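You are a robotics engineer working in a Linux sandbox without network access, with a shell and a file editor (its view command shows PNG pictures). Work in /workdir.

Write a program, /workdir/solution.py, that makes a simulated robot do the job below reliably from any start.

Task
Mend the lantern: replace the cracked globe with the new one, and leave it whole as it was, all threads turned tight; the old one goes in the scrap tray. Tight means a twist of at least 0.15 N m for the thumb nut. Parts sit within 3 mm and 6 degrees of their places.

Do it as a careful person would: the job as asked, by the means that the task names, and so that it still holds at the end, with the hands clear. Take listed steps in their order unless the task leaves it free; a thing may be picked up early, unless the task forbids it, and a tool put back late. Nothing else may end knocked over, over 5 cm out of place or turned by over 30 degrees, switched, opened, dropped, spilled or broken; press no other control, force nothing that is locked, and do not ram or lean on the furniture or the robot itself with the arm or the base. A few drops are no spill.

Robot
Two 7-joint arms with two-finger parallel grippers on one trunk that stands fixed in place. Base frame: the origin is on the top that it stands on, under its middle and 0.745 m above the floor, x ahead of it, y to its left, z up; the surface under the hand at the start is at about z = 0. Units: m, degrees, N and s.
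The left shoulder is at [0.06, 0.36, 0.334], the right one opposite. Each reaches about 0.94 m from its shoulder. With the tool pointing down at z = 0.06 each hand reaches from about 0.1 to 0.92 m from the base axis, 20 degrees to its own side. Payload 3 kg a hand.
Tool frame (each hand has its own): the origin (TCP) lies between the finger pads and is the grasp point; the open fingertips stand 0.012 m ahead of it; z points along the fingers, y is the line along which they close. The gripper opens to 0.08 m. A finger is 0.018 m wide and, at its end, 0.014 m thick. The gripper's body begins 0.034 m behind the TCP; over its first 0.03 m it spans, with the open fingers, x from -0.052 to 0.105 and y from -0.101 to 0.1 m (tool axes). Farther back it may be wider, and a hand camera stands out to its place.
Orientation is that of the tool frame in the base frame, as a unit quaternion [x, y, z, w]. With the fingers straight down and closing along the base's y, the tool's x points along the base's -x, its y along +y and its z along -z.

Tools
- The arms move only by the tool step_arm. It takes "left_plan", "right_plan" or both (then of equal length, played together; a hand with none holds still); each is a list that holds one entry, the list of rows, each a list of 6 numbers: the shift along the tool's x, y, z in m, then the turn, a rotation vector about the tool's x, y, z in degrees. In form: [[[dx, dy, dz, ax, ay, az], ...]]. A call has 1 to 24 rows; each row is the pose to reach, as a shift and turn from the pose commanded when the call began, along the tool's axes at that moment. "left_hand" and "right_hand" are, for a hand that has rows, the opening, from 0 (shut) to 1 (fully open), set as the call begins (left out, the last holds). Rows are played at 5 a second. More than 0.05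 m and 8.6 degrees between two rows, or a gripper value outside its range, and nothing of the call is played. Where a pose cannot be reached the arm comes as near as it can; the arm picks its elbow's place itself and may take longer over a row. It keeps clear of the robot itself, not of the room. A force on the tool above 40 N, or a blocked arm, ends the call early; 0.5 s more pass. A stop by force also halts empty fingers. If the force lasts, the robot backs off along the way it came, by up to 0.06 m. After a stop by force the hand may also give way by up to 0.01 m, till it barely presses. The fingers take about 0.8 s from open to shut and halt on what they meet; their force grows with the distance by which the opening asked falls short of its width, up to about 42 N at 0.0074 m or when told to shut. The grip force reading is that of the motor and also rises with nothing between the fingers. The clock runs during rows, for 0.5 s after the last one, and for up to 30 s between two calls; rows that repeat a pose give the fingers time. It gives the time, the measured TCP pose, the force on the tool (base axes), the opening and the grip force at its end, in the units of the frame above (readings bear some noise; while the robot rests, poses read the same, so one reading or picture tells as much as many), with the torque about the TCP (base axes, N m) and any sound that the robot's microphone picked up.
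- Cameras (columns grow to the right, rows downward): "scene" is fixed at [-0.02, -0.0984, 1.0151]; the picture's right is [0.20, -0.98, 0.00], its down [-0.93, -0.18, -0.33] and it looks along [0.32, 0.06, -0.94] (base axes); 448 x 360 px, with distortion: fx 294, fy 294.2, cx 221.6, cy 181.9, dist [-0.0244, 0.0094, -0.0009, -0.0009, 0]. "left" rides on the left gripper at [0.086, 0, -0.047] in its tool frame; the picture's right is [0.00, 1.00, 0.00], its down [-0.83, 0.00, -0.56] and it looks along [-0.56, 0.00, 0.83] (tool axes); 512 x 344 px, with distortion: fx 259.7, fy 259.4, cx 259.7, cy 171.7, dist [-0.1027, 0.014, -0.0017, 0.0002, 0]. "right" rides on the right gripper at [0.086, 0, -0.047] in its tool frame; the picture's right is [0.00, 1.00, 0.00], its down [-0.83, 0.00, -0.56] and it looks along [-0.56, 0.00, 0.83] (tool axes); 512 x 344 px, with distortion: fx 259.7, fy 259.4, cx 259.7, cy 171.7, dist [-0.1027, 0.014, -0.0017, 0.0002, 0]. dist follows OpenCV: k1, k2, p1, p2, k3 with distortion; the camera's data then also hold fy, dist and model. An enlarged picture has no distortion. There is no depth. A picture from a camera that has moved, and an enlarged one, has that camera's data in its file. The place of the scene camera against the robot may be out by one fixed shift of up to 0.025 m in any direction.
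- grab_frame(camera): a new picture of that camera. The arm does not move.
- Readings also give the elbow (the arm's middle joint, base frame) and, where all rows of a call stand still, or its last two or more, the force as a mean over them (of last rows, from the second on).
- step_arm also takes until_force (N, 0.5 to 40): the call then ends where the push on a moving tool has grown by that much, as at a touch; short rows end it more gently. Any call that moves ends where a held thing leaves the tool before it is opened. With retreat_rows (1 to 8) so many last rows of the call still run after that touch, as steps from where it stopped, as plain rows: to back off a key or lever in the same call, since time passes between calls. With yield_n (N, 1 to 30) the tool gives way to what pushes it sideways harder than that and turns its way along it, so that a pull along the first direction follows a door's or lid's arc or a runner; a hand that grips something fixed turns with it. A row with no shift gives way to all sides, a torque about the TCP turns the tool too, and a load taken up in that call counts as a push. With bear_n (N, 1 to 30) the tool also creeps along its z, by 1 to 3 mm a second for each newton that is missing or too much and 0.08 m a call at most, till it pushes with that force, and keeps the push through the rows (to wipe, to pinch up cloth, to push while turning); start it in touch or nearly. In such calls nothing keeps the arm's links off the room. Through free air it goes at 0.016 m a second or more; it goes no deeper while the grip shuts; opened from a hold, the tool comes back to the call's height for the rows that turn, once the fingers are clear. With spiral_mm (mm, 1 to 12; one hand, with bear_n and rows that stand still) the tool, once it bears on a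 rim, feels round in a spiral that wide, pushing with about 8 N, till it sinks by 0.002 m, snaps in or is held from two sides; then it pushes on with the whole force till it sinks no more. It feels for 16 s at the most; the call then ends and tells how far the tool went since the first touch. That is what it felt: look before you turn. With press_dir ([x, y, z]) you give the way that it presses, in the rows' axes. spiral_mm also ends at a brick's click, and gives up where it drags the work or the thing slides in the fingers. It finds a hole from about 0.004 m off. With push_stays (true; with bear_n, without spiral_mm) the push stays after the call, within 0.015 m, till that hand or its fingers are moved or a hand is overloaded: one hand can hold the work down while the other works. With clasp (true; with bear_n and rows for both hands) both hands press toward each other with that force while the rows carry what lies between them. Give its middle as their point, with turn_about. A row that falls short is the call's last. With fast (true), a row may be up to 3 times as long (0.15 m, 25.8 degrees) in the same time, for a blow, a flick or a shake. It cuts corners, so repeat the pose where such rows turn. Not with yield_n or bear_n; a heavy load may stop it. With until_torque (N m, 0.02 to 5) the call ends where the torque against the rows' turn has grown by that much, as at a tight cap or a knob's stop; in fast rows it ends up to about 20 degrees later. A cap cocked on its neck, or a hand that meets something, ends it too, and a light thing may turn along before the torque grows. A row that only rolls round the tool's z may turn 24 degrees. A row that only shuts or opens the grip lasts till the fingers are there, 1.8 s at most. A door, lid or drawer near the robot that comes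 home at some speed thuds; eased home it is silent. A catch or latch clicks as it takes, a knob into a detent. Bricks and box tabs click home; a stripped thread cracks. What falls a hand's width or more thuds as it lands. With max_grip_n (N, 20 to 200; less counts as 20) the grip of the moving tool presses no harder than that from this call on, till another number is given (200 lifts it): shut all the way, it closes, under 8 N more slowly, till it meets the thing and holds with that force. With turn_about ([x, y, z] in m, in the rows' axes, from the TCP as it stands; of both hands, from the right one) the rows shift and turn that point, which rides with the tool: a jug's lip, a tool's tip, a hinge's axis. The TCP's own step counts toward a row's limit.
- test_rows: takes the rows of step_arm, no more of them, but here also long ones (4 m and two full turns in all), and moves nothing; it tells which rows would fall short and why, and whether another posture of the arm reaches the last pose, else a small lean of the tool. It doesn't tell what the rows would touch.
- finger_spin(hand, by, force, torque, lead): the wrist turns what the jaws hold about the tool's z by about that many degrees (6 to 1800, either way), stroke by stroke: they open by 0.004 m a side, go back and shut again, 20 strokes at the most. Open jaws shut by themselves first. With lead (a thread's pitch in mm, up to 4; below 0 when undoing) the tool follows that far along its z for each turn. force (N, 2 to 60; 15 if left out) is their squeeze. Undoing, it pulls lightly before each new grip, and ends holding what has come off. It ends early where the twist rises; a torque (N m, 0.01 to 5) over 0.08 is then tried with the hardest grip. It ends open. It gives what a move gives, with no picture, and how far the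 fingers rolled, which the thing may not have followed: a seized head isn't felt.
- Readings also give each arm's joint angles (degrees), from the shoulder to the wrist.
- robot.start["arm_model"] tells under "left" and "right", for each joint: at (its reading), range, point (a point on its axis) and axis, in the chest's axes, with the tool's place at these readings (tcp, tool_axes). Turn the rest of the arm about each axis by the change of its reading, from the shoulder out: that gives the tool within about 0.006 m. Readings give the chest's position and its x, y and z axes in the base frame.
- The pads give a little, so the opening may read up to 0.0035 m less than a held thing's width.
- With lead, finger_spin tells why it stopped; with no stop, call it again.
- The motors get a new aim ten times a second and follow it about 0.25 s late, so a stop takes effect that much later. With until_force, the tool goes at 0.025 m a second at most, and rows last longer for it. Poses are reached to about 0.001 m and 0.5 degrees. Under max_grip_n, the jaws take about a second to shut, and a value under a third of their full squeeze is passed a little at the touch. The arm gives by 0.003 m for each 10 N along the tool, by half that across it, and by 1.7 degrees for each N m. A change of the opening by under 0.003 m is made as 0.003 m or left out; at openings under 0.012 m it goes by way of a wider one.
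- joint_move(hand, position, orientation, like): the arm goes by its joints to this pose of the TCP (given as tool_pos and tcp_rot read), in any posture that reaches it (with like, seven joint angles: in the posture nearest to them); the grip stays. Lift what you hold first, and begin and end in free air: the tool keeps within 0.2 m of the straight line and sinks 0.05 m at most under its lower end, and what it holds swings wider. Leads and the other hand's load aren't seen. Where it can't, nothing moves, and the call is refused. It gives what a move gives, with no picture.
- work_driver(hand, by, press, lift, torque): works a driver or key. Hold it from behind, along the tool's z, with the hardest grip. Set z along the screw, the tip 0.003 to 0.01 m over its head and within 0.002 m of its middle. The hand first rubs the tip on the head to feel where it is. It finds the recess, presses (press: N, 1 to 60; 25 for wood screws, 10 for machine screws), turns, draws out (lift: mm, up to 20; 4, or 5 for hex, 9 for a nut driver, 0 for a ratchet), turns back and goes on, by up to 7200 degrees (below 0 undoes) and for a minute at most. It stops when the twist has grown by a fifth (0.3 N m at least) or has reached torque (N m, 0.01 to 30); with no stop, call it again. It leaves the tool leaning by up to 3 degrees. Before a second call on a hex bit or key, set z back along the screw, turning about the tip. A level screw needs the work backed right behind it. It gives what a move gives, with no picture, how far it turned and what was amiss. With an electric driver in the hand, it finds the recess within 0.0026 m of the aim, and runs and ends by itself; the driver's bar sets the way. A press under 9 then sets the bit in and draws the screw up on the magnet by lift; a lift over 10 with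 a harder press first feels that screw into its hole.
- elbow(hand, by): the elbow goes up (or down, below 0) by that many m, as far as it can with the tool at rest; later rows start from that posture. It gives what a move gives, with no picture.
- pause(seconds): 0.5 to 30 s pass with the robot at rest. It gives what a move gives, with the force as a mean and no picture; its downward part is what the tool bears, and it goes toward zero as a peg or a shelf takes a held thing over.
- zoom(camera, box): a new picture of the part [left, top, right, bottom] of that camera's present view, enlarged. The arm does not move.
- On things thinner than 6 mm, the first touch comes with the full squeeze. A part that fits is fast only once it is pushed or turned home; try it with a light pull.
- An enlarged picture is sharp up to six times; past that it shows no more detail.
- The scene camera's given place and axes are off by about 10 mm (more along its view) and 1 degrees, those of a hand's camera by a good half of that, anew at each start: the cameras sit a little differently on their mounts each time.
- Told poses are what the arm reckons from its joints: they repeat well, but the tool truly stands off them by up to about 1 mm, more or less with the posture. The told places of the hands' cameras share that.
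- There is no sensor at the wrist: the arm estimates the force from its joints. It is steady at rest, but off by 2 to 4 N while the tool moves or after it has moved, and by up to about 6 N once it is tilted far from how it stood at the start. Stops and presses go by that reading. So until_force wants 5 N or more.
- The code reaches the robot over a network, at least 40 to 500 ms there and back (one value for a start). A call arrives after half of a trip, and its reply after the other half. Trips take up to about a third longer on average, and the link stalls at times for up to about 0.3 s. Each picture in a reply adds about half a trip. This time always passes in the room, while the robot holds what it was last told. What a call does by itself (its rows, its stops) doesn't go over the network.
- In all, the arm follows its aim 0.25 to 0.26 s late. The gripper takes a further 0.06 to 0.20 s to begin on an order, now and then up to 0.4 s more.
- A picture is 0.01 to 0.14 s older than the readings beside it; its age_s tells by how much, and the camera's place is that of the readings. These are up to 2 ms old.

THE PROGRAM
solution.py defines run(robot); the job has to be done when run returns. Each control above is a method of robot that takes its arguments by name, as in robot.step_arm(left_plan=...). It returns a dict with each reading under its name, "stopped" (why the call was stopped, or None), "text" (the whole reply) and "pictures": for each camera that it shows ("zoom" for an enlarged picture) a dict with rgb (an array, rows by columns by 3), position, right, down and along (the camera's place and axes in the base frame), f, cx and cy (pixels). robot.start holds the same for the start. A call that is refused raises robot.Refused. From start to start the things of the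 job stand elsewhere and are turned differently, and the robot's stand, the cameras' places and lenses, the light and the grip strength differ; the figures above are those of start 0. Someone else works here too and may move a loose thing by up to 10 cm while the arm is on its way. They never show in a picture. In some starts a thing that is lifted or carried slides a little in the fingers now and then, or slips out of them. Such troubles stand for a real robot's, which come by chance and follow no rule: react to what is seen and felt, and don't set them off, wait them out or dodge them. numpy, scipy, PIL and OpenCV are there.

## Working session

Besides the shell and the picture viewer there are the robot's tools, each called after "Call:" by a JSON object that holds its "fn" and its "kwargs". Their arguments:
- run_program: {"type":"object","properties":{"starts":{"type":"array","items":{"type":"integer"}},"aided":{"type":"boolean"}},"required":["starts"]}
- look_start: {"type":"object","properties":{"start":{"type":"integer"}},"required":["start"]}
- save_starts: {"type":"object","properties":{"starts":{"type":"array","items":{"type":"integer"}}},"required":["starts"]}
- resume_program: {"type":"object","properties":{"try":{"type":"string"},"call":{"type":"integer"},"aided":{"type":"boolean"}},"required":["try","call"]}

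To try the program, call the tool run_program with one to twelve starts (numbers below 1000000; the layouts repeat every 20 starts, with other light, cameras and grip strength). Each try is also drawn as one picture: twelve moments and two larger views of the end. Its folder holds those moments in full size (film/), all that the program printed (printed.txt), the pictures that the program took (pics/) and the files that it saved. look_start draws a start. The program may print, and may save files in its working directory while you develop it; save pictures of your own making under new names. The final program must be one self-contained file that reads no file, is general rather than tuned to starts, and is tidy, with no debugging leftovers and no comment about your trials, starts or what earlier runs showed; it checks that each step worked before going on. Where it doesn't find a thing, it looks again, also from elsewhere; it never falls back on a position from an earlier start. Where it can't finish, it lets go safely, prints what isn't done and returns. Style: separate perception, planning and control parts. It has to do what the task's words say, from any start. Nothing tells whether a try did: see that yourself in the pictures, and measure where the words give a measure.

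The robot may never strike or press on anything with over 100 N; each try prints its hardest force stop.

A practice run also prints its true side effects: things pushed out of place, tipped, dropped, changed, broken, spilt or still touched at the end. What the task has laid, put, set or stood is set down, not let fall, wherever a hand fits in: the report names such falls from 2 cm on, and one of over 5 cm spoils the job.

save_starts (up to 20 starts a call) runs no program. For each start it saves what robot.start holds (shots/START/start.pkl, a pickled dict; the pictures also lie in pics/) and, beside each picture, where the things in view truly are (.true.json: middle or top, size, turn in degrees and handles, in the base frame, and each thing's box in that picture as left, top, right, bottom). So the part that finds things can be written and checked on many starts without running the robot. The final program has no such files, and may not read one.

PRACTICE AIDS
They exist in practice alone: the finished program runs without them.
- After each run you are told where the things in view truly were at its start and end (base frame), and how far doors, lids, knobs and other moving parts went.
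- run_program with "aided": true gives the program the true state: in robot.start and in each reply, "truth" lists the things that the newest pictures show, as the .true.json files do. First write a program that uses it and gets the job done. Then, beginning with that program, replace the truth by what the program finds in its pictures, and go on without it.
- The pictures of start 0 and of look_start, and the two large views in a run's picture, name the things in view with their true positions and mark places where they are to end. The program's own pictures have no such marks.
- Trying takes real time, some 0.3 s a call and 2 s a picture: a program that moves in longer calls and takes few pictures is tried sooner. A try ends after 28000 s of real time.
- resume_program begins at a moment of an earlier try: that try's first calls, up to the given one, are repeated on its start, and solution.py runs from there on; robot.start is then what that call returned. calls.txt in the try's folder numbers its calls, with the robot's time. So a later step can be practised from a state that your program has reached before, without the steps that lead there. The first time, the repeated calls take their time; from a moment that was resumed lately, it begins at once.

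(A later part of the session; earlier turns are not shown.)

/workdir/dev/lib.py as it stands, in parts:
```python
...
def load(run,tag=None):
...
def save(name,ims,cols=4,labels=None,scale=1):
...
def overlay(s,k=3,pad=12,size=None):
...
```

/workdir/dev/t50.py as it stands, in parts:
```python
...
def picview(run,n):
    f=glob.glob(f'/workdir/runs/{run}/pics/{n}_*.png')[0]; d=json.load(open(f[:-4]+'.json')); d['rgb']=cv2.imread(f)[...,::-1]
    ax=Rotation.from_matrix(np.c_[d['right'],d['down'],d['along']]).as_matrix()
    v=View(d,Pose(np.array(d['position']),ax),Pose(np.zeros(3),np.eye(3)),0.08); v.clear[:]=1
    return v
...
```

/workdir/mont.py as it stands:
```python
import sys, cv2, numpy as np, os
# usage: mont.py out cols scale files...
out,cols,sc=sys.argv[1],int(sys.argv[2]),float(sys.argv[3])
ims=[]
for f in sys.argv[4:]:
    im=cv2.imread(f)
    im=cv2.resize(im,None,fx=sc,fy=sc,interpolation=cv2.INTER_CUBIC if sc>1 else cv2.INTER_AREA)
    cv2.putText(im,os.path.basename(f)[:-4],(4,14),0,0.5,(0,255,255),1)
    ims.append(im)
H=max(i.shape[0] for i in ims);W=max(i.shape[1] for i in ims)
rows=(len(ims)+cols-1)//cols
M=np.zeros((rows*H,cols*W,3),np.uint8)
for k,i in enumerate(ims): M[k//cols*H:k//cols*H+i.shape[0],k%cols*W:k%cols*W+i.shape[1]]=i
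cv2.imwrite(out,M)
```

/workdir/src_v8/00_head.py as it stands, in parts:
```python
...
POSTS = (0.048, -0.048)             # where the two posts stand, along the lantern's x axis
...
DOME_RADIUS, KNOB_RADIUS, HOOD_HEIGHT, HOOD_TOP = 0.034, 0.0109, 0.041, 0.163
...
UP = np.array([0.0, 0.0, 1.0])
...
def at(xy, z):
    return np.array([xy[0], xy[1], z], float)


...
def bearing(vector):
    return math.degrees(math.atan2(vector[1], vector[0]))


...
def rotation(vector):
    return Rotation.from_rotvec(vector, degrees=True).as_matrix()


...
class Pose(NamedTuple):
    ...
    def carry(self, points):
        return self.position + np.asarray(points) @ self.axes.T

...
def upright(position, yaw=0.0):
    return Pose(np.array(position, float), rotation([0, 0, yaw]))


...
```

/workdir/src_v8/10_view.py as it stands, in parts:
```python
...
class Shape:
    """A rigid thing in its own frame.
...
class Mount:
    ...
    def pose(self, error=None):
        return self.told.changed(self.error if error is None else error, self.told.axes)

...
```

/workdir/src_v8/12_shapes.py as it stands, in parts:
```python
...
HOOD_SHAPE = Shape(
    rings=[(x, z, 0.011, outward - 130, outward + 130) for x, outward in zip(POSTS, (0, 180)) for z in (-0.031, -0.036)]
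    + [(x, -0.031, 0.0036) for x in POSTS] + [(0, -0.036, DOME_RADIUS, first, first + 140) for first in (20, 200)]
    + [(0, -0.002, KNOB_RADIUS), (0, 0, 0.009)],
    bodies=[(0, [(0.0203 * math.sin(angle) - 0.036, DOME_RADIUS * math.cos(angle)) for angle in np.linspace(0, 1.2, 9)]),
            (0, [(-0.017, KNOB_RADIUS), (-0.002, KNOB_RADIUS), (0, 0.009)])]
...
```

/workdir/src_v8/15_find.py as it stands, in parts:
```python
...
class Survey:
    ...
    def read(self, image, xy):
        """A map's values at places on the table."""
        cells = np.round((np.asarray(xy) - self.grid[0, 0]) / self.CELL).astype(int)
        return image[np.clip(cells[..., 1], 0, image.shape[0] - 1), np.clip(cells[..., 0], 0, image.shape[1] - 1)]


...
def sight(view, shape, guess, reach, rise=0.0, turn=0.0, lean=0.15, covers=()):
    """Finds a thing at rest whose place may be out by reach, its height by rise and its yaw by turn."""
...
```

View /workdir/runs/053_start434/film.png

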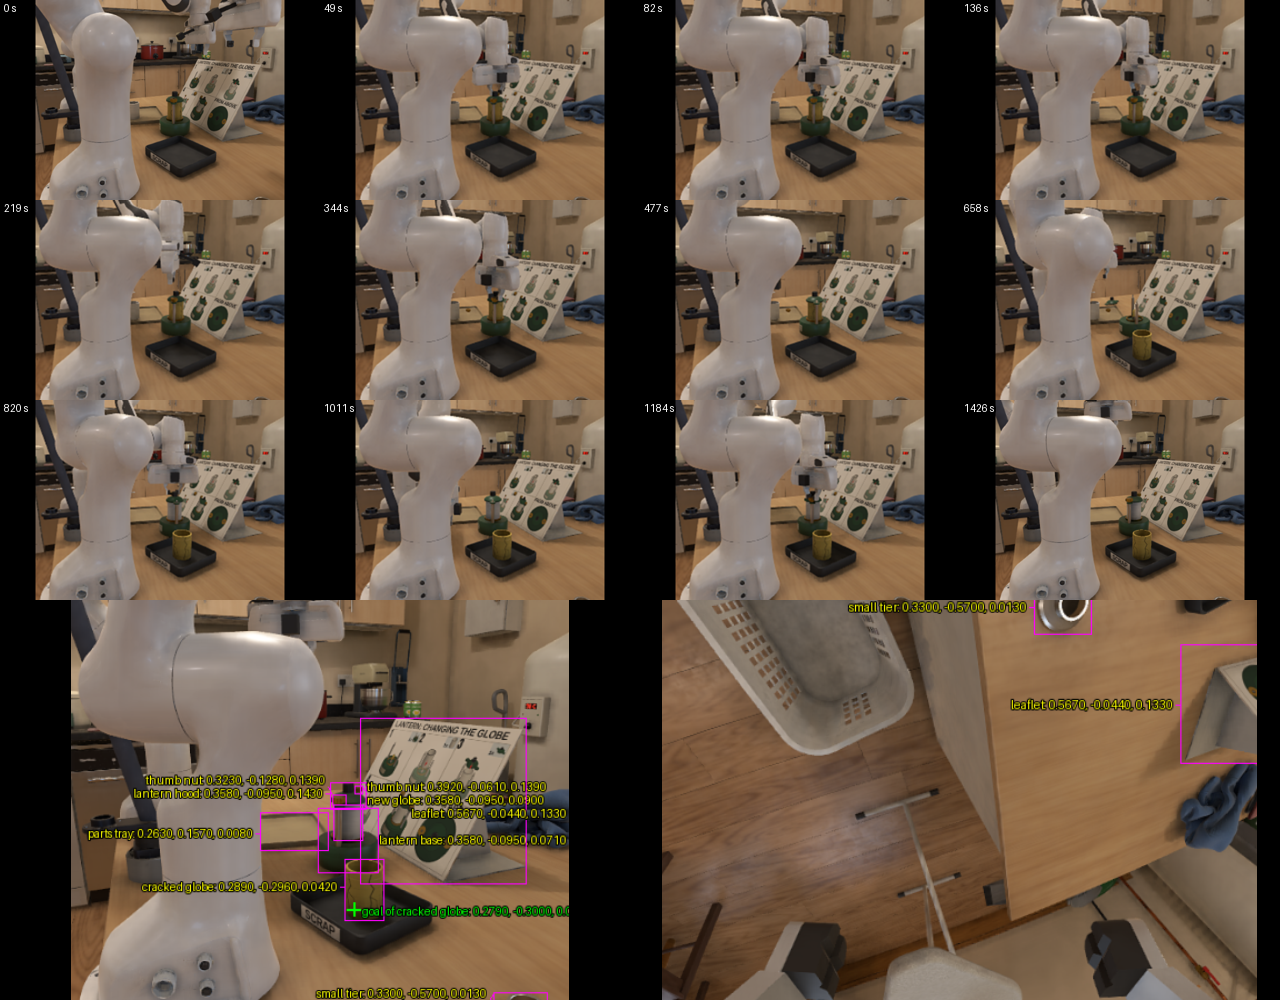

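Call:
{"fn": "run_program", "kwargs": {"starts": [444,445,446,447,448,449,450,451,452,453,454,455]}}

```text
start 444: the program ran to its end; ended at 1537 s after 975 calls; force stops 0; side effects: none; picture: runs/054_start444/film.png
truly, at the start (base frame, m): lantern base middle [0.206, -0.2, 0.071], turned -55.0 degrees; new globe middle [0.258, 0.1, 0.042], turned 72.0 degrees; lantern hood middle [0.206, -0.2, 0.143], turned -55.0 degrees; thumb nut middle [0.179, -0.161, 0.139], turned -55.0 degrees; thumb nut middle [0.233, -0.24, 0.139], turned -55.0 degrees; cracked globe middle [0.206, -0.2, 0.09], turned -55.0 degrees; scrap tray top [0.291, -0.405, 0.004], turned -105.0 degrees; leaflet middle [0.537, -0.245, 0.133], turned -83.0 degrees; scrap tray middle [0.291, -0.405, 0.015], turned -105.0 degrees; parts tray middle [0.243, 0.104, 0.008], turned -99.0 degrees
truly, at the end (base frame, m): lantern base middle [0.205, -0.194, 0.071], turned -54.0 degrees; new globe middle [0.205, -0.195, 0.09], turned -72.0 degrees; lantern hood middle [0.205, -0.195, 0.143], turned -54.0 degrees; thumb nut middle [0.177, -0.155, 0.139], turned 133.0 degrees; thumb nut middle [0.233, -0.233, 0.139], turned 129.0 degrees; cracked globe middle [0.293, -0.404, 0.042], turned -120.0 degrees; scrap tray top [0.291, -0.405, 0.004], turned -105.0 degrees; small tier middle [0.33, -0.67, 0.013], turned -93.0 degrees; parts tray middle [0.243, 0.104, 0.008], turned -99.0 degrees
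A nut is tight, at about 0.44 N m.
A nut is tight, at about 0.26 N m.
The lantern is mended.

start 445: the program ran to its end; ended at 1366 s after 944 calls; force stops 0; side effects: none; picture: runs/054_start445/film.png
truly, at the start (base frame, m): lantern base middle [0.355, -0.013, 0.071], turned -60.0 degrees; new globe middle [0.343, 0.171, 0.042], turned 151.0 degrees; lantern hood middle [0.355, -0.013, 0.143], turned -60.0 degrees; thumb nut middle [0.331, 0.028, 0.139], turned -60.0 degrees; thumb nut middle [0.379, -0.055, 0.139], turned -60.0 degrees; cracked globe middle [0.355, -0.013, 0.09], turned -60.0 degrees; scrap tray top [0.28, -0.227, 0.004], turned -72.0 degrees; leaflet middle [0.575, 0.03, 0.133], turned -90.0 degrees; small tier middle [0.33, -0.47, 0.013], turned -93.0 degrees; scrap tray middle [0.28, -0.227, 0.015], turned -72.0 degrees
truly, at the end (base frame, m): lantern base middle [0.353, -0.012, 0.071], turned -70.0 degrees; new globe middle [0.354, -0.013, 0.09], turned 171.0 degrees; lantern hood middle [0.354, -0.013, 0.143], turned -71.0 degrees; thumb nut middle [0.337, 0.033, 0.139], turned 57.0 degrees; thumb nut middle [0.369, -0.058, 0.139], turned 111.0 degrees; cracked globe middle [0.274, -0.218, 0.042], turned -120.0 degrees; scrap tray top [0.28, -0.227, 0.004], turned -72.0 degrees; leaflet middle [0.575, 0.03, 0.133], turned -90.0 degrees; parts tray middle [0.316, 0.253, 0.008], turned -93.0 degrees
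A nut is tight, at about 0.29 N m.
A nut is tight, at about 0.37 N m.
The lantern is mended.

start 446: the program ran to its end; ended at 1640 s after 989 calls; force stops 0; side effects: none; picture: runs/054_start446/film.png
truly, at the start (base frame, m): lantern base middle [0.31, -0.005, 0.071], turned -47.0 degrees; new globe middle [0.226, 0.221, 0.042], turned 135.0 degrees; lantern hood middle [0.31, -0.005, 0.143], turned -47.0 degrees; thumb nut middle [0.278, 0.03, 0.139], turned -47.0 degrees; thumb nut middle [0.343, -0.041, 0.139], turned -47.0 degrees; cracked globe middle [0.31, -0.005, 0.09], turned -47.0 degrees; scrap tray top [0.336, -0.206, 0.004], turned -99.0 degrees; leaflet middle [0.575, 0.03, 0.133], turned -90.0 degrees; scrap tray middle [0.336, -0.206, 0.015], turned -99.0 degrees; parts tray middle [0.328, 0.242, 0.008], turned -90.0 degrees; small tier middle [0.33, -0.47, 0.013], turned -93.0 degrees
truly, at the end (base frame, m): lantern base middle [0.309, -0.005, 0.071], turned -55.0 degrees; new globe middle [0.309, -0.006, 0.09], turned 139.0 degrees; lantern hood middle [0.309, -0.006, 0.143], turned -56.0 degrees; thumb nut middle [0.281, 0.034, 0.139], turned 119.0 degrees; thumb nut middle [0.336, -0.045, 0.139], turned 121.0 degrees; cracked globe middle [0.333, -0.207, 0.042], turned -90.0 degrees; scrap tray top [0.336, -0.206, 0.004], turned -99.0 degrees; leaflet middle [0.575, 0.03, 0.133], turned -90.0 degrees; parts tray middle [0.328, 0.242, 0.008], turned -90.0 degrees
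A nut is tight, at about 0.27 N m.
A nut is tight, at about 0.28 N m.
The lantern is mended.

start 447: the program ran to its end; ended at 1747 s after 947 calls; force stops 0; side effects: none; picture: runs/054_start447/film.png
truly, at the start (base frame, m): lantern base middle [0.224, 0.066, 0.071], turned -127.0 degrees; new globe middle [0.239, 0.301, 0.042], turned -155.0 degrees; lantern hood middle [0.224, 0.066, 0.143], turned -127.0 degrees; thumb nut middle [0.253, 0.104, 0.139], turned -127.0 degrees; thumb nut middle [0.195, 0.028, 0.139], turned -127.0 degrees; cracked globe middle [0.224, 0.066, 0.09], turned -127.0 degrees; scrap tray top [0.257, -0.166, 0.004], turned -114.0 degrees; leaflet middle [0.547, 0.077, 0.133], turned -90.0 degrees; parts tray middle [0.28, 0.316, 0.008], turned -93.0 degrees; scrap tray middle [0.257, -0.166, 0.015], turned -114.0 degrees
truly, at the end (base frame, m): lantern base middle [0.221, 0.068, 0.071], turned -131.0 degrees; new globe middle [0.222, 0.068, 0.09], turned 134.0 degrees; lantern hood middle [0.222, 0.068, 0.143], turned -131.0 degrees; thumb nut middle [0.253, 0.104, 0.139], turned 45.0 degrees; thumb nut middle [0.19, 0.032, 0.139], turned 48.0 degrees; cracked globe middle [0.26, -0.169, 0.042], turned -120.0 degrees; scrap tray top [0.257, -0.166, 0.004], turned -114.0 degrees; leaflet middle [0.547, 0.077, 0.133], turned -90.0 degrees
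A nut is tight, at about 0.33 N m.
A nut is tight, at about 0.25 N m.
The lantern is mended.

start 448: the program ran to its end; ended at 1445 s after 901 calls; force stops 0; side effects: none; picture: runs/054_start448/film.png
truly, at the start (base frame, m): lantern base middle [0.261, 0.012, 0.071], turned -100.0 degrees; new globe middle [0.247, 0.302, 0.042], turned -169.0 degrees; lantern hood middle [0.261, 0.012, 0.143], turned -100.0 degrees; thumb nut middle [0.27, 0.059, 0.139], turned -100.0 degrees; thumb nut middle [0.253, -0.035, 0.139], turned -100.0 degrees; cracked globe middle [0.261, 0.012, 0.09], turned -100.0 degrees; leaflet middle [0.576, -0.055, 0.133], turned -94.0 degrees; scrap tray middle [0.366, -0.218, 0.015], turned -95.0 degrees; folded red shorts middle [0.846, 0.357, 0.024], turned 91.0 degrees; folded grey shorts middle [0.853, 0.371, 0.008], turned 89.0 degrees
truly, at the end (base frame, m): lantern base middle [0.264, 0.013, 0.071], turned -114.0 degrees; new globe middle [0.263, 0.013, 0.09], turned 137.0 degrees; lantern hood middle [0.263, 0.012, 0.143], turned -115.0 degrees; thumb nut middle [0.284, 0.057, 0.139], turned 38.0 degrees; thumb nut middle [0.244, -0.03, 0.139], turned 76.0 degrees; cracked globe middle [0.35, -0.202, 0.042], turned -90.0 degrees; scrap tray top [0.366, -0.218, 0.004], turned -95.0 degrees; leaflet middle [0.576, -0.055, 0.133], turned -94.0 degrees
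A nut is tight, at about 0.22 N m.
A nut is tight, at about 0.23 N m.
The lantern is mended.

start 449: the program ran to its end; ended at 1329 s after 935 calls; force stops 0; side effects: none; picture: runs/054_start449/film.png
truly, at the start (base frame, m): lantern base middle [0.373, -0.001, 0.071], turned -92.0 degrees; new globe middle [0.255, 0.252, 0.042], turned -175.0 degrees; lantern hood middle [0.373, -0.001, 0.143], turned -92.0 degrees; thumb nut middle [0.375, 0.047, 0.139], turned -92.0 degrees; thumb nut middle [0.371, -0.049, 0.139], turned -92.0 degrees; cracked globe middle [0.373, -0.001, 0.09], turned -92.0 degrees; scrap tray top [0.301, -0.254, 0.004], turned -95.0 degrees; leaflet middle [0.575, 0.03, 0.133], turned -90.0 degrees; parts tray middle [0.296, 0.298, 0.008], turned -83.0 degrees; scrap tray middle [0.301, -0.254, 0.015], turned -95.0 degrees; small tier middle [0.33, -0.47, 0.013], turned -93.0 degrees
truly, at the end (base frame, m): lantern base middle [0.373, -0.003, 0.071], turned -105.0 degrees; new globe middle [0.372, -0.003, 0.09], turned 141.0 degrees; lantern hood middle [0.372, -0.003, 0.143], turned -105.0 degrees; thumb nut middle [0.385, 0.043, 0.139], turned 168.0 degrees; thumb nut middle [0.36, -0.05, 0.139], turned 82.0 degrees; cracked globe middle [0.294, -0.255, 0.042], turned -120.0 degrees; scrap tray top [0.301, -0.254, 0.004], turned -95.0 degrees; leaflet middle [0.575, 0.03, 0.133], turned -90.0 degrees
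A nut is tight, at about 0.34 N m.
A nut is tight, at about 0.28 N m.
The lantern is mended.

start 450: the program ran to its end; ended at 1380 s after 954 calls; force stops 0; side effects: none; picture: runs/054_start450/film.png
truly, at the start (base frame, m): lantern base middle [0.224, -0.097, 0.071], turned -108.0 degrees; new globe middle [0.33, 0.112, 0.042], turned 79.0 degrees; lantern hood middle [0.224, -0.097, 0.143], turned -108.0 degrees; thumb nut middle [0.239, -0.052, 0.139], turned -108.0 degrees; thumb nut middle [0.208, -0.143, 0.139], turned -108.0 degrees; cracked globe middle [0.224, -0.097, 0.09], turned -108.0 degrees; scrap tray top [0.273, -0.294, 0.004], turned -103.0 degrees; leaflet middle [0.571, -0.094, 0.133], turned -89.0 degrees; small tier middle [0.33, -0.57, 0.013], turned -93.0 degrees; scrap tray middle [0.273, -0.294, 0.015], turned -103.0 degrees; blue pyjama shorts middle [0.846, -0.101, 0.034], its own corners (two of the hem, then the upper outer ends) [[0.892, -0.111, 0.001], [0.883, 0.018, 0.001], [0.779, 0.017, 0.006], [0.753, -0.131, 0.002]], the middle of its top edge [0.826, -0.025, 0.001], 18% lying open
truly, at the end (base frame, m): lantern base middle [0.216, -0.103, 0.071], turned -113.0 degrees; new globe middle [0.216, -0.103, 0.09], turned 57.0 degrees; lantern hood middle [0.216, -0.103, 0.143], turned -114.0 degrees; thumb nut middle [0.235, -0.059, 0.139], turned 68.0 degrees; thumb nut middle [0.197, -0.147, 0.139], turned 63.0 degrees; cracked globe middle [0.289, -0.306, 0.042], turned -121.0 degrees; scrap tray top [0.273, -0.294, 0.004], turned -103.0 degrees; small tier middle [0.33, -0.57, 0.013], turned -93.0 degrees; parts tray middle [0.289, 0.175, 0.008], turned -76.0 degrees; leaflet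 middle [0.571, -0.094, 0.133], turned -89.0 degrees
A nut is tight, at about 0.30 N m.
A nut is tight, at about 0.30 N m.
The lantern is mended.

start 451: the program ran to its end; ended at 730 s after 417 calls; force stops 0; side effects: none; picture: runs/054_start451/film.png
truly, at the start (base frame, m): lantern base middle [0.268, 0.085, 0.071], turned -127.0 degrees; new globe middle [0.34, 0.258, 0.042], turned 143.0 degrees; lantern hood middle [0.268, 0.085, 0.143], turned -127.0 degrees; thumb nut middle [0.297, 0.123, 0.139], turned -127.0 degrees; thumb nut middle [0.24, 0.046, 0.139], turned -127.0 degrees; cracked globe middle [0.268, 0.085, 0.09], turned -127.0 degrees; scrap tray top [0.249, -0.151, 0.004], turned -75.0 degrees; leaflet middle [0.575, 0.08, 0.133], turned -90.0 degrees
truly, at the end (base frame, m): lantern base middle [0.268, 0.084, 0.071], turned -123.0 degrees; new globe middle [0.34, 0.258, 0.042], turned 143.0 degrees; lantern hood middle [0.376, -0.1, 0.02], turned -162.0 degrees; thumb nut middle [0.383, 0.384, 0.011], turned 113.0 degrees; thumb nut middle [0.494, 0.416, 0.007], turned 143.0 degrees; cracked globe middle [0.268, 0.083, 0.09], turned -123.0 degrees; scrap tray top [0.248, -0.152, 0.004], turned -74.0 degrees; leaflet middle [0.575, 0.08, 0.133], turned -90.0 degrees
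Trouble: the hood slipped out of the fingers
Trouble: the hood was not found
Trouble: the hood was not found
Trouble: the hood was not found
Trouble: the hood was not found
Trouble: the hood was not found
Trouble: the hood was not found
Trouble: the hood was not found
Not done: take off the hood; put the cracked globe in the scrap tray; put in the new globe; put on the hood; screw on the first nut; screw on the second nut; tighten the second nut; tighten the first nut; take the hands away

start 452: the program ran to its end; ended at 1629 s after 928 calls; force stops 0; side effects: none; picture: runs/054_start452/film.png
truly, at the start (base frame, m): lantern base middle [0.192, -0.103, 0.071], turned -117.0 degrees; new globe middle [0.219, 0.186, 0.042], turned 137.0 degrees; lantern hood middle [0.192, -0.103, 0.143], turned -117.0 degrees; thumb nut middle [0.214, -0.061, 0.139], turned -117.0 degrees; thumb nut middle [0.17, -0.146, 0.139], turned -117.0 degrees; cracked globe middle [0.192, -0.103, 0.09], turned -117.0 degrees; scrap tray top [0.3, -0.311, 0.004], turned -117.0 degrees; leaflet middle [0.538, -0.159, 0.133], turned -88.0 degrees; small tier middle [0.28, -0.57, 0.013], turned -93.0 degrees; scrap tray middle [0.3, -0.311, 0.015], turned -117.0 degrees; blue pyjama shorts middle [0.796, -0.101, 0.034], its own corners (two of the hem, then the upper outer ends) [[0.842, -0.111, 0.001], [0.833, 0.018, 0.001], [0.729, 0.017, 0.006], [0.703, -0.131, 0.002]], the middle of its top edge [0.776, -0.025, 0.001], 18% lying open
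truly, at the end (base frame, m): lantern base middle [0.194, -0.101, 0.071], turned -138.0 degrees; new globe middle [0.194, -0.101, 0.09], turned -59.0 degrees; lantern hood middle [0.194, -0.101, 0.143], turned -138.0 degrees; thumb nut middle [0.229, -0.068, 0.139], turned 48.0 degrees; thumb nut middle [0.158, -0.133, 0.139], turned 40.0 degrees; cracked globe middle [0.301, -0.312, 0.042], turned -120.0 degrees; scrap tray top [0.3, -0.311, 0.004], turned -117.0 degrees; small tier middle [0.28, -0.57, 0.013], turned -93.0 degrees; parts tray middle [0.275, 0.188, 0.008], turned -89.0 degrees; leaflet middle [0.538, -0.159, 0.133], turned -88.0 degrees
Trouble: the hood slipped out of the fingers
Trouble: a nut does not get tight
A nut is tight, at about 0.26 N m.
A nut is tight, at about 0.28 N m.
The lantern is mended.

start 453: the program ran to its end; ended at 1430 s after 949 calls; force stops 0; side effects: none; picture: runs/054_start453/film.png
truly, at the start (base frame, m): lantern base middle [0.292, -0.058, 0.071], turned -49.0 degrees; new globe middle [0.278, 0.1, 0.042], turned -7.0 degrees; lantern hood middle [0.292, -0.058, 0.143], turned -49.0 degrees; thumb nut middle [0.26, -0.022, 0.139], turned -49.0 degrees; thumb nut middle [0.323, -0.095, 0.139], turned -49.0 degrees; cracked globe middle [0.292, -0.058, 0.09], turned -49.0 degrees; scrap tray top [0.29, -0.342, 0.004], turned -61.0 degrees; leaflet middle [0.543, -0.058, 0.133], turned -90.0 degrees; scrap tray middle [0.29, -0.342, 0.015], turned -61.0 degrees; small tier middle [0.33, -0.57, 0.013], turned -93.0 degrees
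truly, at the end (base frame, m): lantern base middle [0.294, -0.063, 0.071], turned -57.0 degrees; new globe middle [0.294, -0.064, 0.09], turned 27.0 degrees; lantern hood middle [0.294, -0.064, 0.143], turned -58.0 degrees; thumb nut middle [0.268, -0.023, 0.139], turned -112.0 degrees; thumb nut middle [0.32, -0.104, 0.139], turned -157.0 degrees; cracked globe middle [0.3, -0.341, 0.042], turned -121.0 degrees; scrap tray top [0.29, -0.342, 0.004], turned -61.0 degrees; leaflet middle [0.543, -0.058, 0.133], turned -90.0 degrees
Trouble: the thumb nut is not where it just was
A nut is tight, at about 0.32 N m.
A nut is tight, at about 0.27 N m.
The lantern is mended.

start 454: the program ran to its end; ended at 1602 s after 927 calls; force stops 0; side effects: none; picture: runs/054_start454/film.png
truly, at the start (base frame, m): lantern base middle [0.36, -0.098, 0.071], turned -121.0 degrees; new globe middle [0.254, 0.124, 0.042], turned -169.0 degrees; lantern hood middle [0.36, -0.098, 0.143], turned -121.0 degrees; thumb nut middle [0.385, -0.057, 0.139], turned -121.0 degrees; thumb nut middle [0.335, -0.139, 0.139], turned -121.0 degrees; cracked globe middle [0.36, -0.098, 0.09], turned -121.0 degrees; scrap tray top [0.279, -0.3, 0.004], turned -75.0 degrees; leaflet middle [0.567, -0.044, 0.133], turned -90.0 degrees; parts tray middle [0.263, 0.156, 0.008], turned -101.0 degrees
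truly, at the end (base frame, m): lantern base middle [0.359, -0.095, 0.071], turned -132.0 degrees; new globe middle [0.36, -0.095, 0.09], turned 119.0 degrees; lantern hood middle [0.36, -0.095, 0.143], turned -132.0 degrees; thumb nut middle [0.391, -0.059, 0.139], turned 16.0 degrees; thumb nut middle [0.327, -0.131, 0.139], turned 175.0 degrees; cracked globe middle [0.281, -0.3, 0.042], turned -119.0 degrees; scrap tray top [0.279, -0.3, 0.004], turned -75.0 degrees; leaflet middle [0.567, -0.044, 0.133], turned -90.0 degrees
A nut is tight, at about 0.33 N m.
A nut is tight, at about 0.28 N m.
The lantern is mended.

start 455: the program ran to its end; ended at 1333 s after 919 calls; force stops 0; side effects: none; picture: runs/054_start455/film.png
truly, at the start (base frame, m): lantern base middle [0.334, -0.014, 0.071], turned -111.0 degrees; new globe middle [0.257, 0.24, 0.042], turned 121.0 degrees; lantern hood middle [0.334, -0.014, 0.143], turned -111.0 degrees; thumb nut middle [0.352, 0.03, 0.139], turned -111.0 degrees; thumb nut middle [0.317, -0.059, 0.139], turned -111.0 degrees; cracked globe middle [0.334, -0.014, 0.09], turned -111.0 degrees; scrap tray top [0.351, -0.296, 0.004], turned -101.0 degrees; leaflet middle [0.575, -0.02, 0.133], turned -90.0 degrees; scrap tray middle [0.351, -0.296, 0.015], turned -101.0 degrees
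truly, at the end (base frame, m): lantern base middle [0.334, -0.015, 0.071], turned -118.0 degrees; new globe middle [0.335, -0.015, 0.09], turned 64.0 degrees; lantern hood middle [0.335, -0.015, 0.143], turned -118.0 degrees; thumb nut middle [0.356, 0.027, 0.139], turned 70.0 degrees; thumb nut middle [0.311, -0.058, 0.139], turned 59.0 degrees; cracked globe middle [0.358, -0.299, 0.042], turned -120.0 degrees; scrap tray top [0.351, -0.296, 0.004], turned -101.0 degrees; leaflet middle [0.575, -0.02, 0.133], turned -90.0 degrees; parts tray middle [0.308, 0.239, 0.008], turned -100.0 degrees; small tier middle [0.33, -0.52, 0.013], turned -93.0 degrees
A nut is tight, at about 0.19 N m.
A nut is tight, at about 0.41 N m.
The lantern is mended.
```

```bash
cd /workdir; cmp solution.py proven_053.py && echo same; P=runs/054_start451/pics; ls $P | grep png | sort -n | tail -48 | tr '\n' ' '; echo; sed -n '335,365p' runs/054_start451/calls.txt | tr '\n' ';'
```

```text
same
297_zoom.png 301_zoom.png 305_zoom.png 308_zoom.png 312_left.png 315_zoom.png 319_zoom.png 321_left.png 325_zoom.png 336_left.png 342_left.png 346_zoom.png 349_left.png 353_zoom.png 370_zoom.png 372_left.png 374_left.png 376_left.png 379_zoom.png 384_zoom.png 387_left.png 389_left.png 391_left.png 394_zoom.png 399_zoom.png 401_left.png 403_left.png 405_left.png 409_zoom.png 414_zoom.png 416_left.png 418_left.png 420_left.png 425_zoom.png 428_left.png 430_left.png 432_left.png 435_zoom.png 440_zoom.png 442_left.png 444_left.png 446_left.png 449_zoom.png 455_zoom.png 457_left.png 459_left.png 461_left.png 464_zoom.png 
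335 586.1 s step_arm;336 586.3 s test_rows;337 587.7 s step_arm;338 588.0 s zoom;339 594.1 s step_arm;340 594.4 s grab_frame;341 596.7 s step_arm;342 597.0 s grab_frame;343 599.3 s step_arm;344 599.6 s grab_frame;345 600.1 s test_rows;346 603.5 s step_arm;347 603.8 s zoom;348 609.4 s step_arm;349 610.5 s step_arm;350 610.8 s test_rows;351 612.2 s step_arm;352 612.4 s zoom;353 618.6 s step_arm;354 618.8 s grab_frame;355 621.2 s step_arm;356 621.4 s grab_frame;357 624.1 s step_arm;358 624.4 s grab_frame;359 624.9 s test_rows;360 628.3 s step_arm;361 628.6 s zoom;362 633.7 s step_arm;363 634.9 s step_arm;364 635.2 s test_rows;365 636.5 s step_arm;
```

View /workdir/runs/054_start451/film.png

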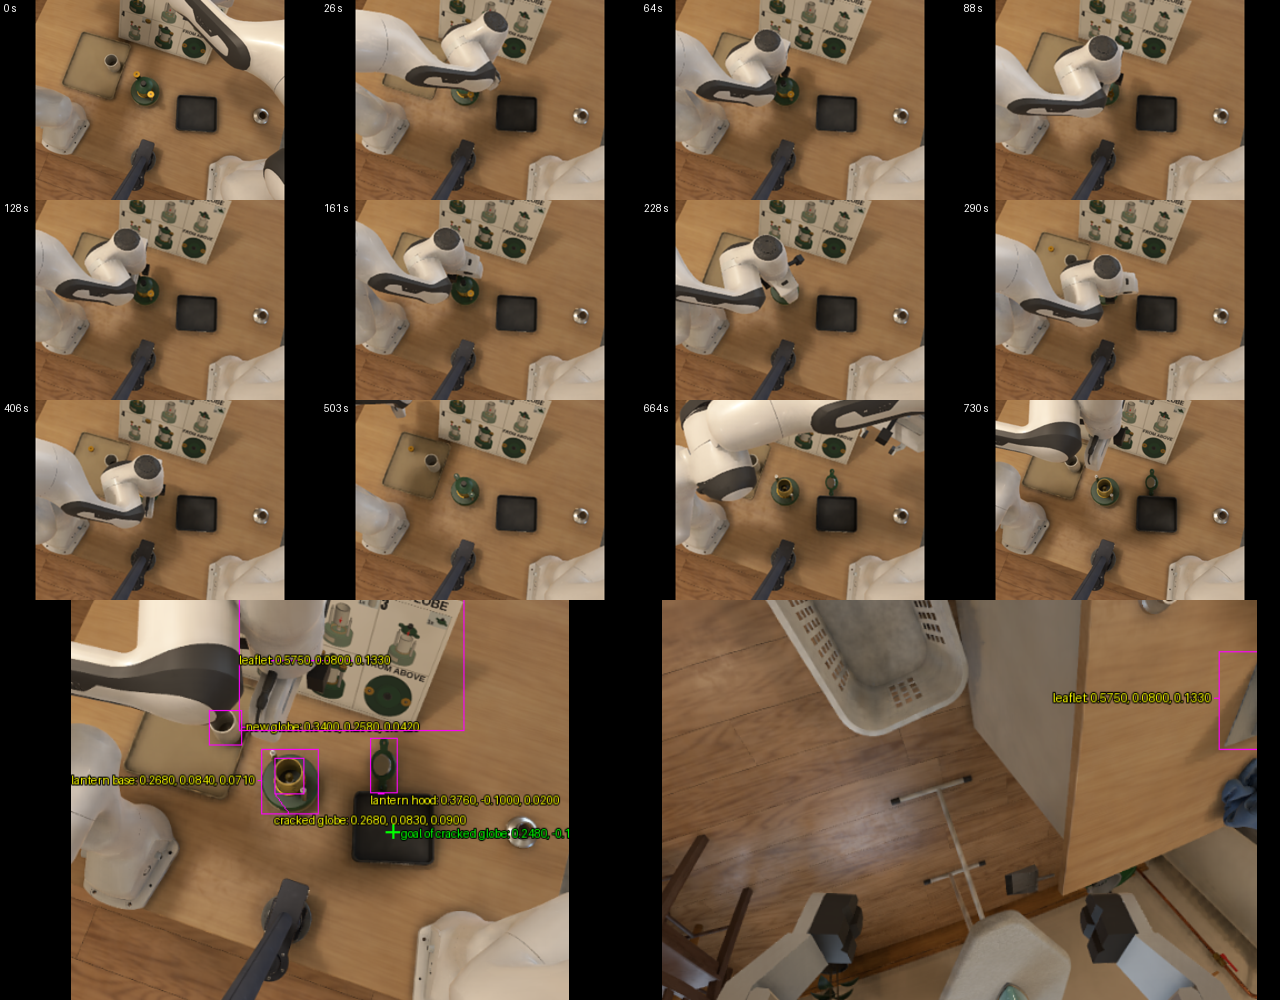

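```bash
cd /workdir && P=runs/054_start451/pics && python3 mont.py my/m1.png 3 0.9 $P/349_left.png $P/353_zoom.png $P/370_zoom.png $P/379_zoom.png $P/394_zoom.png $P/374_left.png && python3 - <<'E'
import json
for n in ('349_left','353_zoom','370_zoom','379_zoom','394_zoom'):
    d=json.load(open(f'runs/054_start451/pics/{n}.json')); print(n,d['position'],d['along'],d['f'])
E
sed -n '312,336p' runs/054_start451/calls.txt | tr '\n' ';'
```

```text
349_left [0.2122, 0.12, 0.2522] [0.4697, -0.3042, -0.8288] 259.7
353_zoom [0.1963, 0.1322, 0.2461] [0.4745, -0.3072, -0.8249] 328.1
370_zoom [0.3383, -0.0176, 0.2488] [0.0009, -0.5571, -0.8305] 448.1
379_zoom [0.3708, -0.0202, 0.2474] [0.0011, -0.5611, -0.8278] 448.1
394_zoom [0.371, -0.0211, 0.2473] [0.001, -0.5628, -0.8266] 448.0
312 546.9 s step_arm;313 549.1 s step_arm;314 550.5 s step_arm;315 551.7 s step_arm;316 552.9 s step_arm;317 553.9 s step_arm;318 554.5 s test_rows;319 556.5 s step_arm;320 557.7 s step_arm;321 560.1 s step_arm;322 560.4 s test_rows;323 561.8 s step_arm;324 562.0 s zoom;325 569.4 s step_arm;326 569.6 s grab_frame;327 572.1 s step_arm;328 572.4 s grab_frame;329 575.1 s step_arm;330 575.3 s grab_frame;331 575.9 s test_rows;332 579.6 s step_arm;333 579.9 s zoom;334 584.9 s step_arm;335 586.1 s step_arm;336 586.3 s test_rows;
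```

View /workdir/my/m1.png

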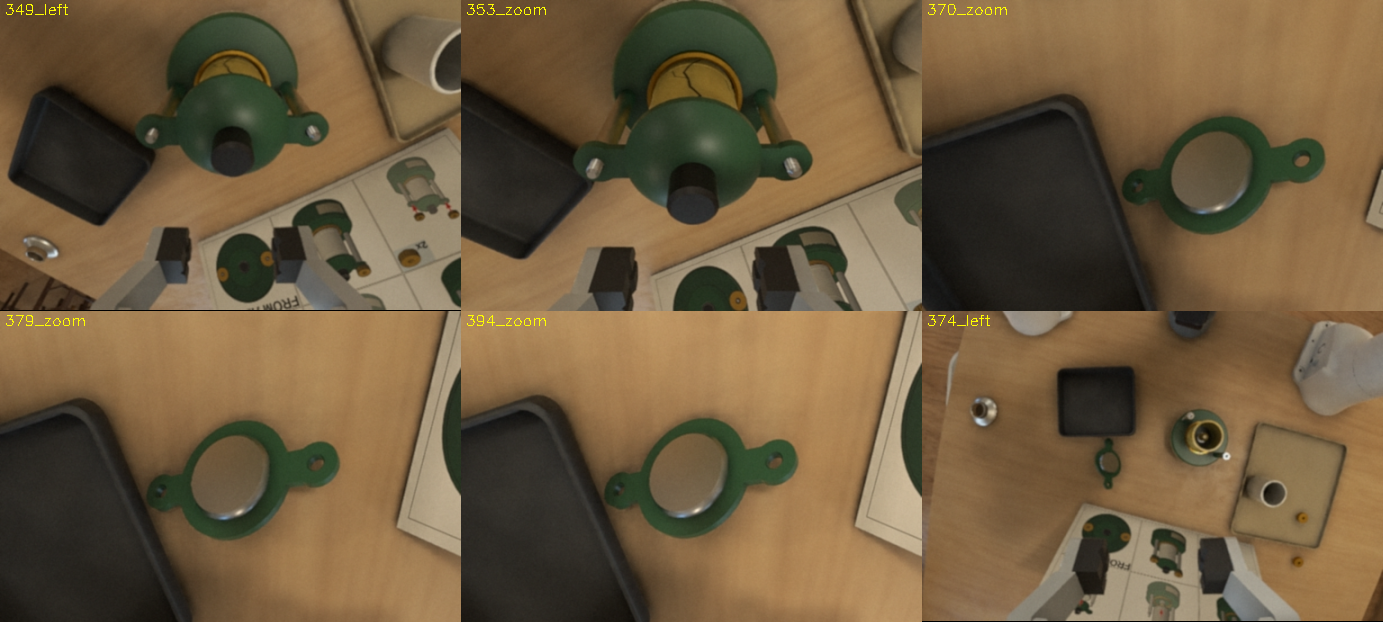

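```bash
cd /workdir && grep -h -B1 "TROUBLE.*slipped" runs/0*/log.txt | grep -v "^--" | paste - - | sed -E 's/.*~\[([0-9.]+)\] . (\[[^]]*\]).*TROUBLE the (.*) slipped.*/\2 \3/' | cut -c1-90 | sort -k5 | head -40; grep -c slipped runs/0{28,39,40,50,53,54}_*/printed.txt | grep -v ":0" | tr '\n' ' '
cat > dev/t51.py <<'E'
__name__='lib'
exec(open('/workdir/dev/t50.py').read())
for rp in (0.023,0.024,0.025):
    S=Shape(rings=[(x,-0.036,0.011,o-130,o+130) for x,o in zip(POSTS,(0,180))]+[(x,-0.036,0.0036) for x in POSTS]+[(0,-0.036,DOME_RADIUS,f,f+140) for f in (20,200)]+[(0,-0.041,rp),(0,-0.002,KNOB_RADIUS)],
        bodies=HOOD_SHAPE.profiles+[(0,[(-0.041,rp),(-0.036,rp)])],spacing=0.0015)
    ims=[];lab=[]
    for n in (370,379,394):
        v=picview('054_start451',n); t=time.time()
        fs=[]
        for yaw in range(0,360,30):
          for roll in (-25,0,25):
            g=upright(at((0.372,-0.1),0.022),yaw)@Pose(np.zeros(3),rotation([0,125,0])@rotation([0,0,90+roll]))@upright(UP*0.0205)
            fs.append(sight(v,S,g,0.025,0.001,15,5.0))
        fs.sort(key=lambda s:-s.support)
        p=fs[0].pose
        print(rp,n,round(time.time()-t,1),p.position,p.carry(-UP*0.0205),'ear z',round(p.axes[2,0],2),[(round(s.support,2),round(bearing(s.pose.axes[:,2])),round(s.pose.tilt)) for s in fs[:6]])
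        ims.append(overlay(fs[0],size=(440,330)));lab.append(f'{n} {fs[0].support:.2f}')
    if rp==0.024: save('/workdir/my/m1.png',ims,3,lab)
E
python3 dev/t51.py
```

```text
   truth lan base [0.221, -0.103, 0.071] -96.0 t0 | newglobe [0.33, 0.111, 0.042] 78.0 t0 
[0.2644 0.0806 0.226 ] cracked globe
[0.334  0.1431 0.1769] new globe
[0.4773 0.3195 0.2194] new globe
[ 0.194  -0.1012  0.2012] hood
[ 0.4294 -0.2884  0.0633] hood
[0.4302 0.1441 0.1413] thumb nut
[0.4461 0.4158 0.1439] thumb nut
[ 0.4618 -0.2723  0.1006] thumb nut
runs/039_start303/printed.txt:1 runs/039_start304/printed.txt:1 runs/039_start307/printed.txt:1 runs/039_start308/printed.txt:1 runs/039_start312/printed.txt:1 runs/040_start408/printed.txt:1 runs/040_start411/printed.txt:1 runs/040_start417/printed.txt:1 runs/050_start420/printed.txt:1 runs/050_start424/printed.txt:2 runs/050_start426/printed.txt:1 runs/050_start428/printed.txt:2 runs/050_start430/printed.txt:2 runs/053_start434/printed.txt:2 runs/053_start440/printed.txt:1 runs/054_start451/printed.txt:1 runs/054_start452/printed.txt:1 0.023 370 11.6 [ 0.3844 -0.1123  0.0092] [ 0.3751 -0.0984  0.021 ] ear z 0.37 [(0.45, -56, 125), (0.34, -52, 125), (0.34, -57, 126), (0.33, -30, 124), (0.33, -46, 126), (0.33, -59, 126)]
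0.023 379 12.0 [ 0.3853 -0.1118  0.0098] [ 0.376  -0.0979  0.0218] ear z 0.36 [(0.45, -56, 126), (0.35, -50, 126), (0.35, -56, 126), (0.34, -58, 126), (0.34, -48, 126), (0.34, 25, 125)]
0.023 394 11.1 [ 0.3855 -0.1118  0.0093] [ 0.3761 -0.098   0.0212] ear z 0.37 [(0.44, -56, 125), (0.37, -48, 126), (0.34, -63, 126), (0.33, -100, 125), (0.33, -51, 126), (0.33, -49, 126)]
0.024 370 11.3 [ 0.3767 -0.1185  0.0096] [ 0.3724 -0.1024  0.0214] ear z 0.0 [(0.37, -75, 125), (0.36, -56, 126), (0.35, -92, 126), (0.34, -53, 127), (0.32, -100, 126), (0.32, -60, 126)]
0.024 379 12.5 [ 0.3847 -0.1112  0.0097] [ 0.375  -0.0979  0.0219] ear z 0.39 [(0.41, -54, 126), (0.36, -49, 125), (0.35, -49, 125), (0.35, -78, 126), (0.35, -101, 126), (0.35, -51, 125)]
0.024 394 14.3 [ 0.3908 -0.1113  0.01  ] [ 0.3798 -0.0985  0.0217] ear z -0.0 [(0.39, -49, 125), (0.39, -54, 127), (0.39, -49, 125), (0.36, -79, 126), (0.36, 40, 126), (0.35, -51, 125)]
0.025 370 13.0 [ 0.3836 -0.1111  0.0099] [ 0.3736 -0.0981  0.0222] ear z 0.4 [(0.43, -52, 127), (0.41, -50, 127), (0.35, -55, 125), (0.35, -44, 126), (0.33, -44, 127), (0.32, -59, 123)]
0.025 379 14.0 [ 0.3869 -0.113   0.0097] [ 0.3765 -0.1002  0.0219] ear z -0.36 [(0.37, -51, 126), (0.36, -59, 125), (0.34, -90, 126), (0.34, -82, 126), (0.34, -49, 125), (0.32, 23, 124)]
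0.025 394 12.9 [ 0.3743 -0.1172  0.0096] [ 0.3702 -0.1011  0.0217] ear z 0.02 [(0.37, -76, 126), (0.36, -90, 127), (0.36, -58, 125), (0.32, 9, 125), (0.32, -78, 126), (0.32, -110, 126)]
```

View /workdir/my/m1.png

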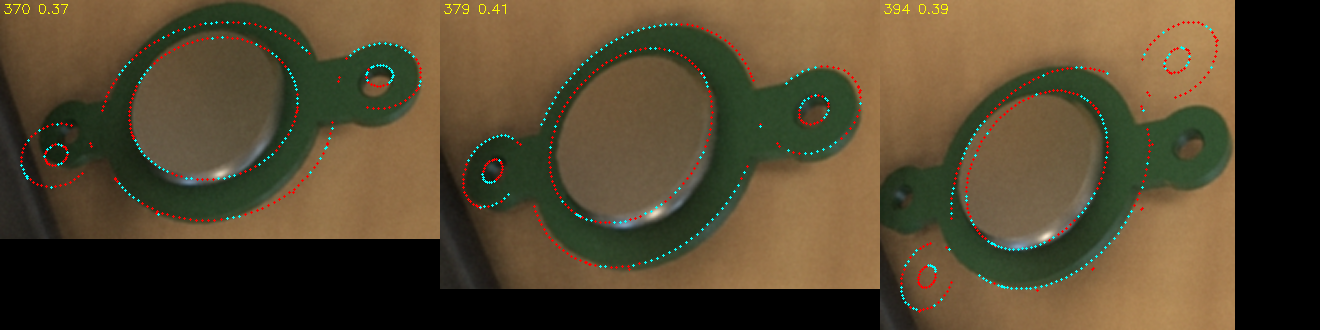

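```bash
cd /workdir && cmp solution.py proven_053.py && echo same && wc -l solution.py src/* && ls runs | tail -30
```

```text
same
  1855 solution.py
   114 src/00_head.py
   286 src/10_view.py
    88 src/12_shapes.py
   179 src/15_find.py
   167 src/20_plan.py
   227 src/30_arm.py
   841 src/40_job.py
  3757 total
050_start428
050_start429
050_start430
050_start431
051_start424
052_start424
053_start432
053_start433
053_start434
053_start435
053_start436
053_start437
053_start438
053_start439
053_start440
053_start441
053_start442
053_start443
054_start444
054_start445
054_start446
054_start447
054_start448
054_start449
054_start450
054_start451
054_start452
054_start453
054_start454
054_start455
```

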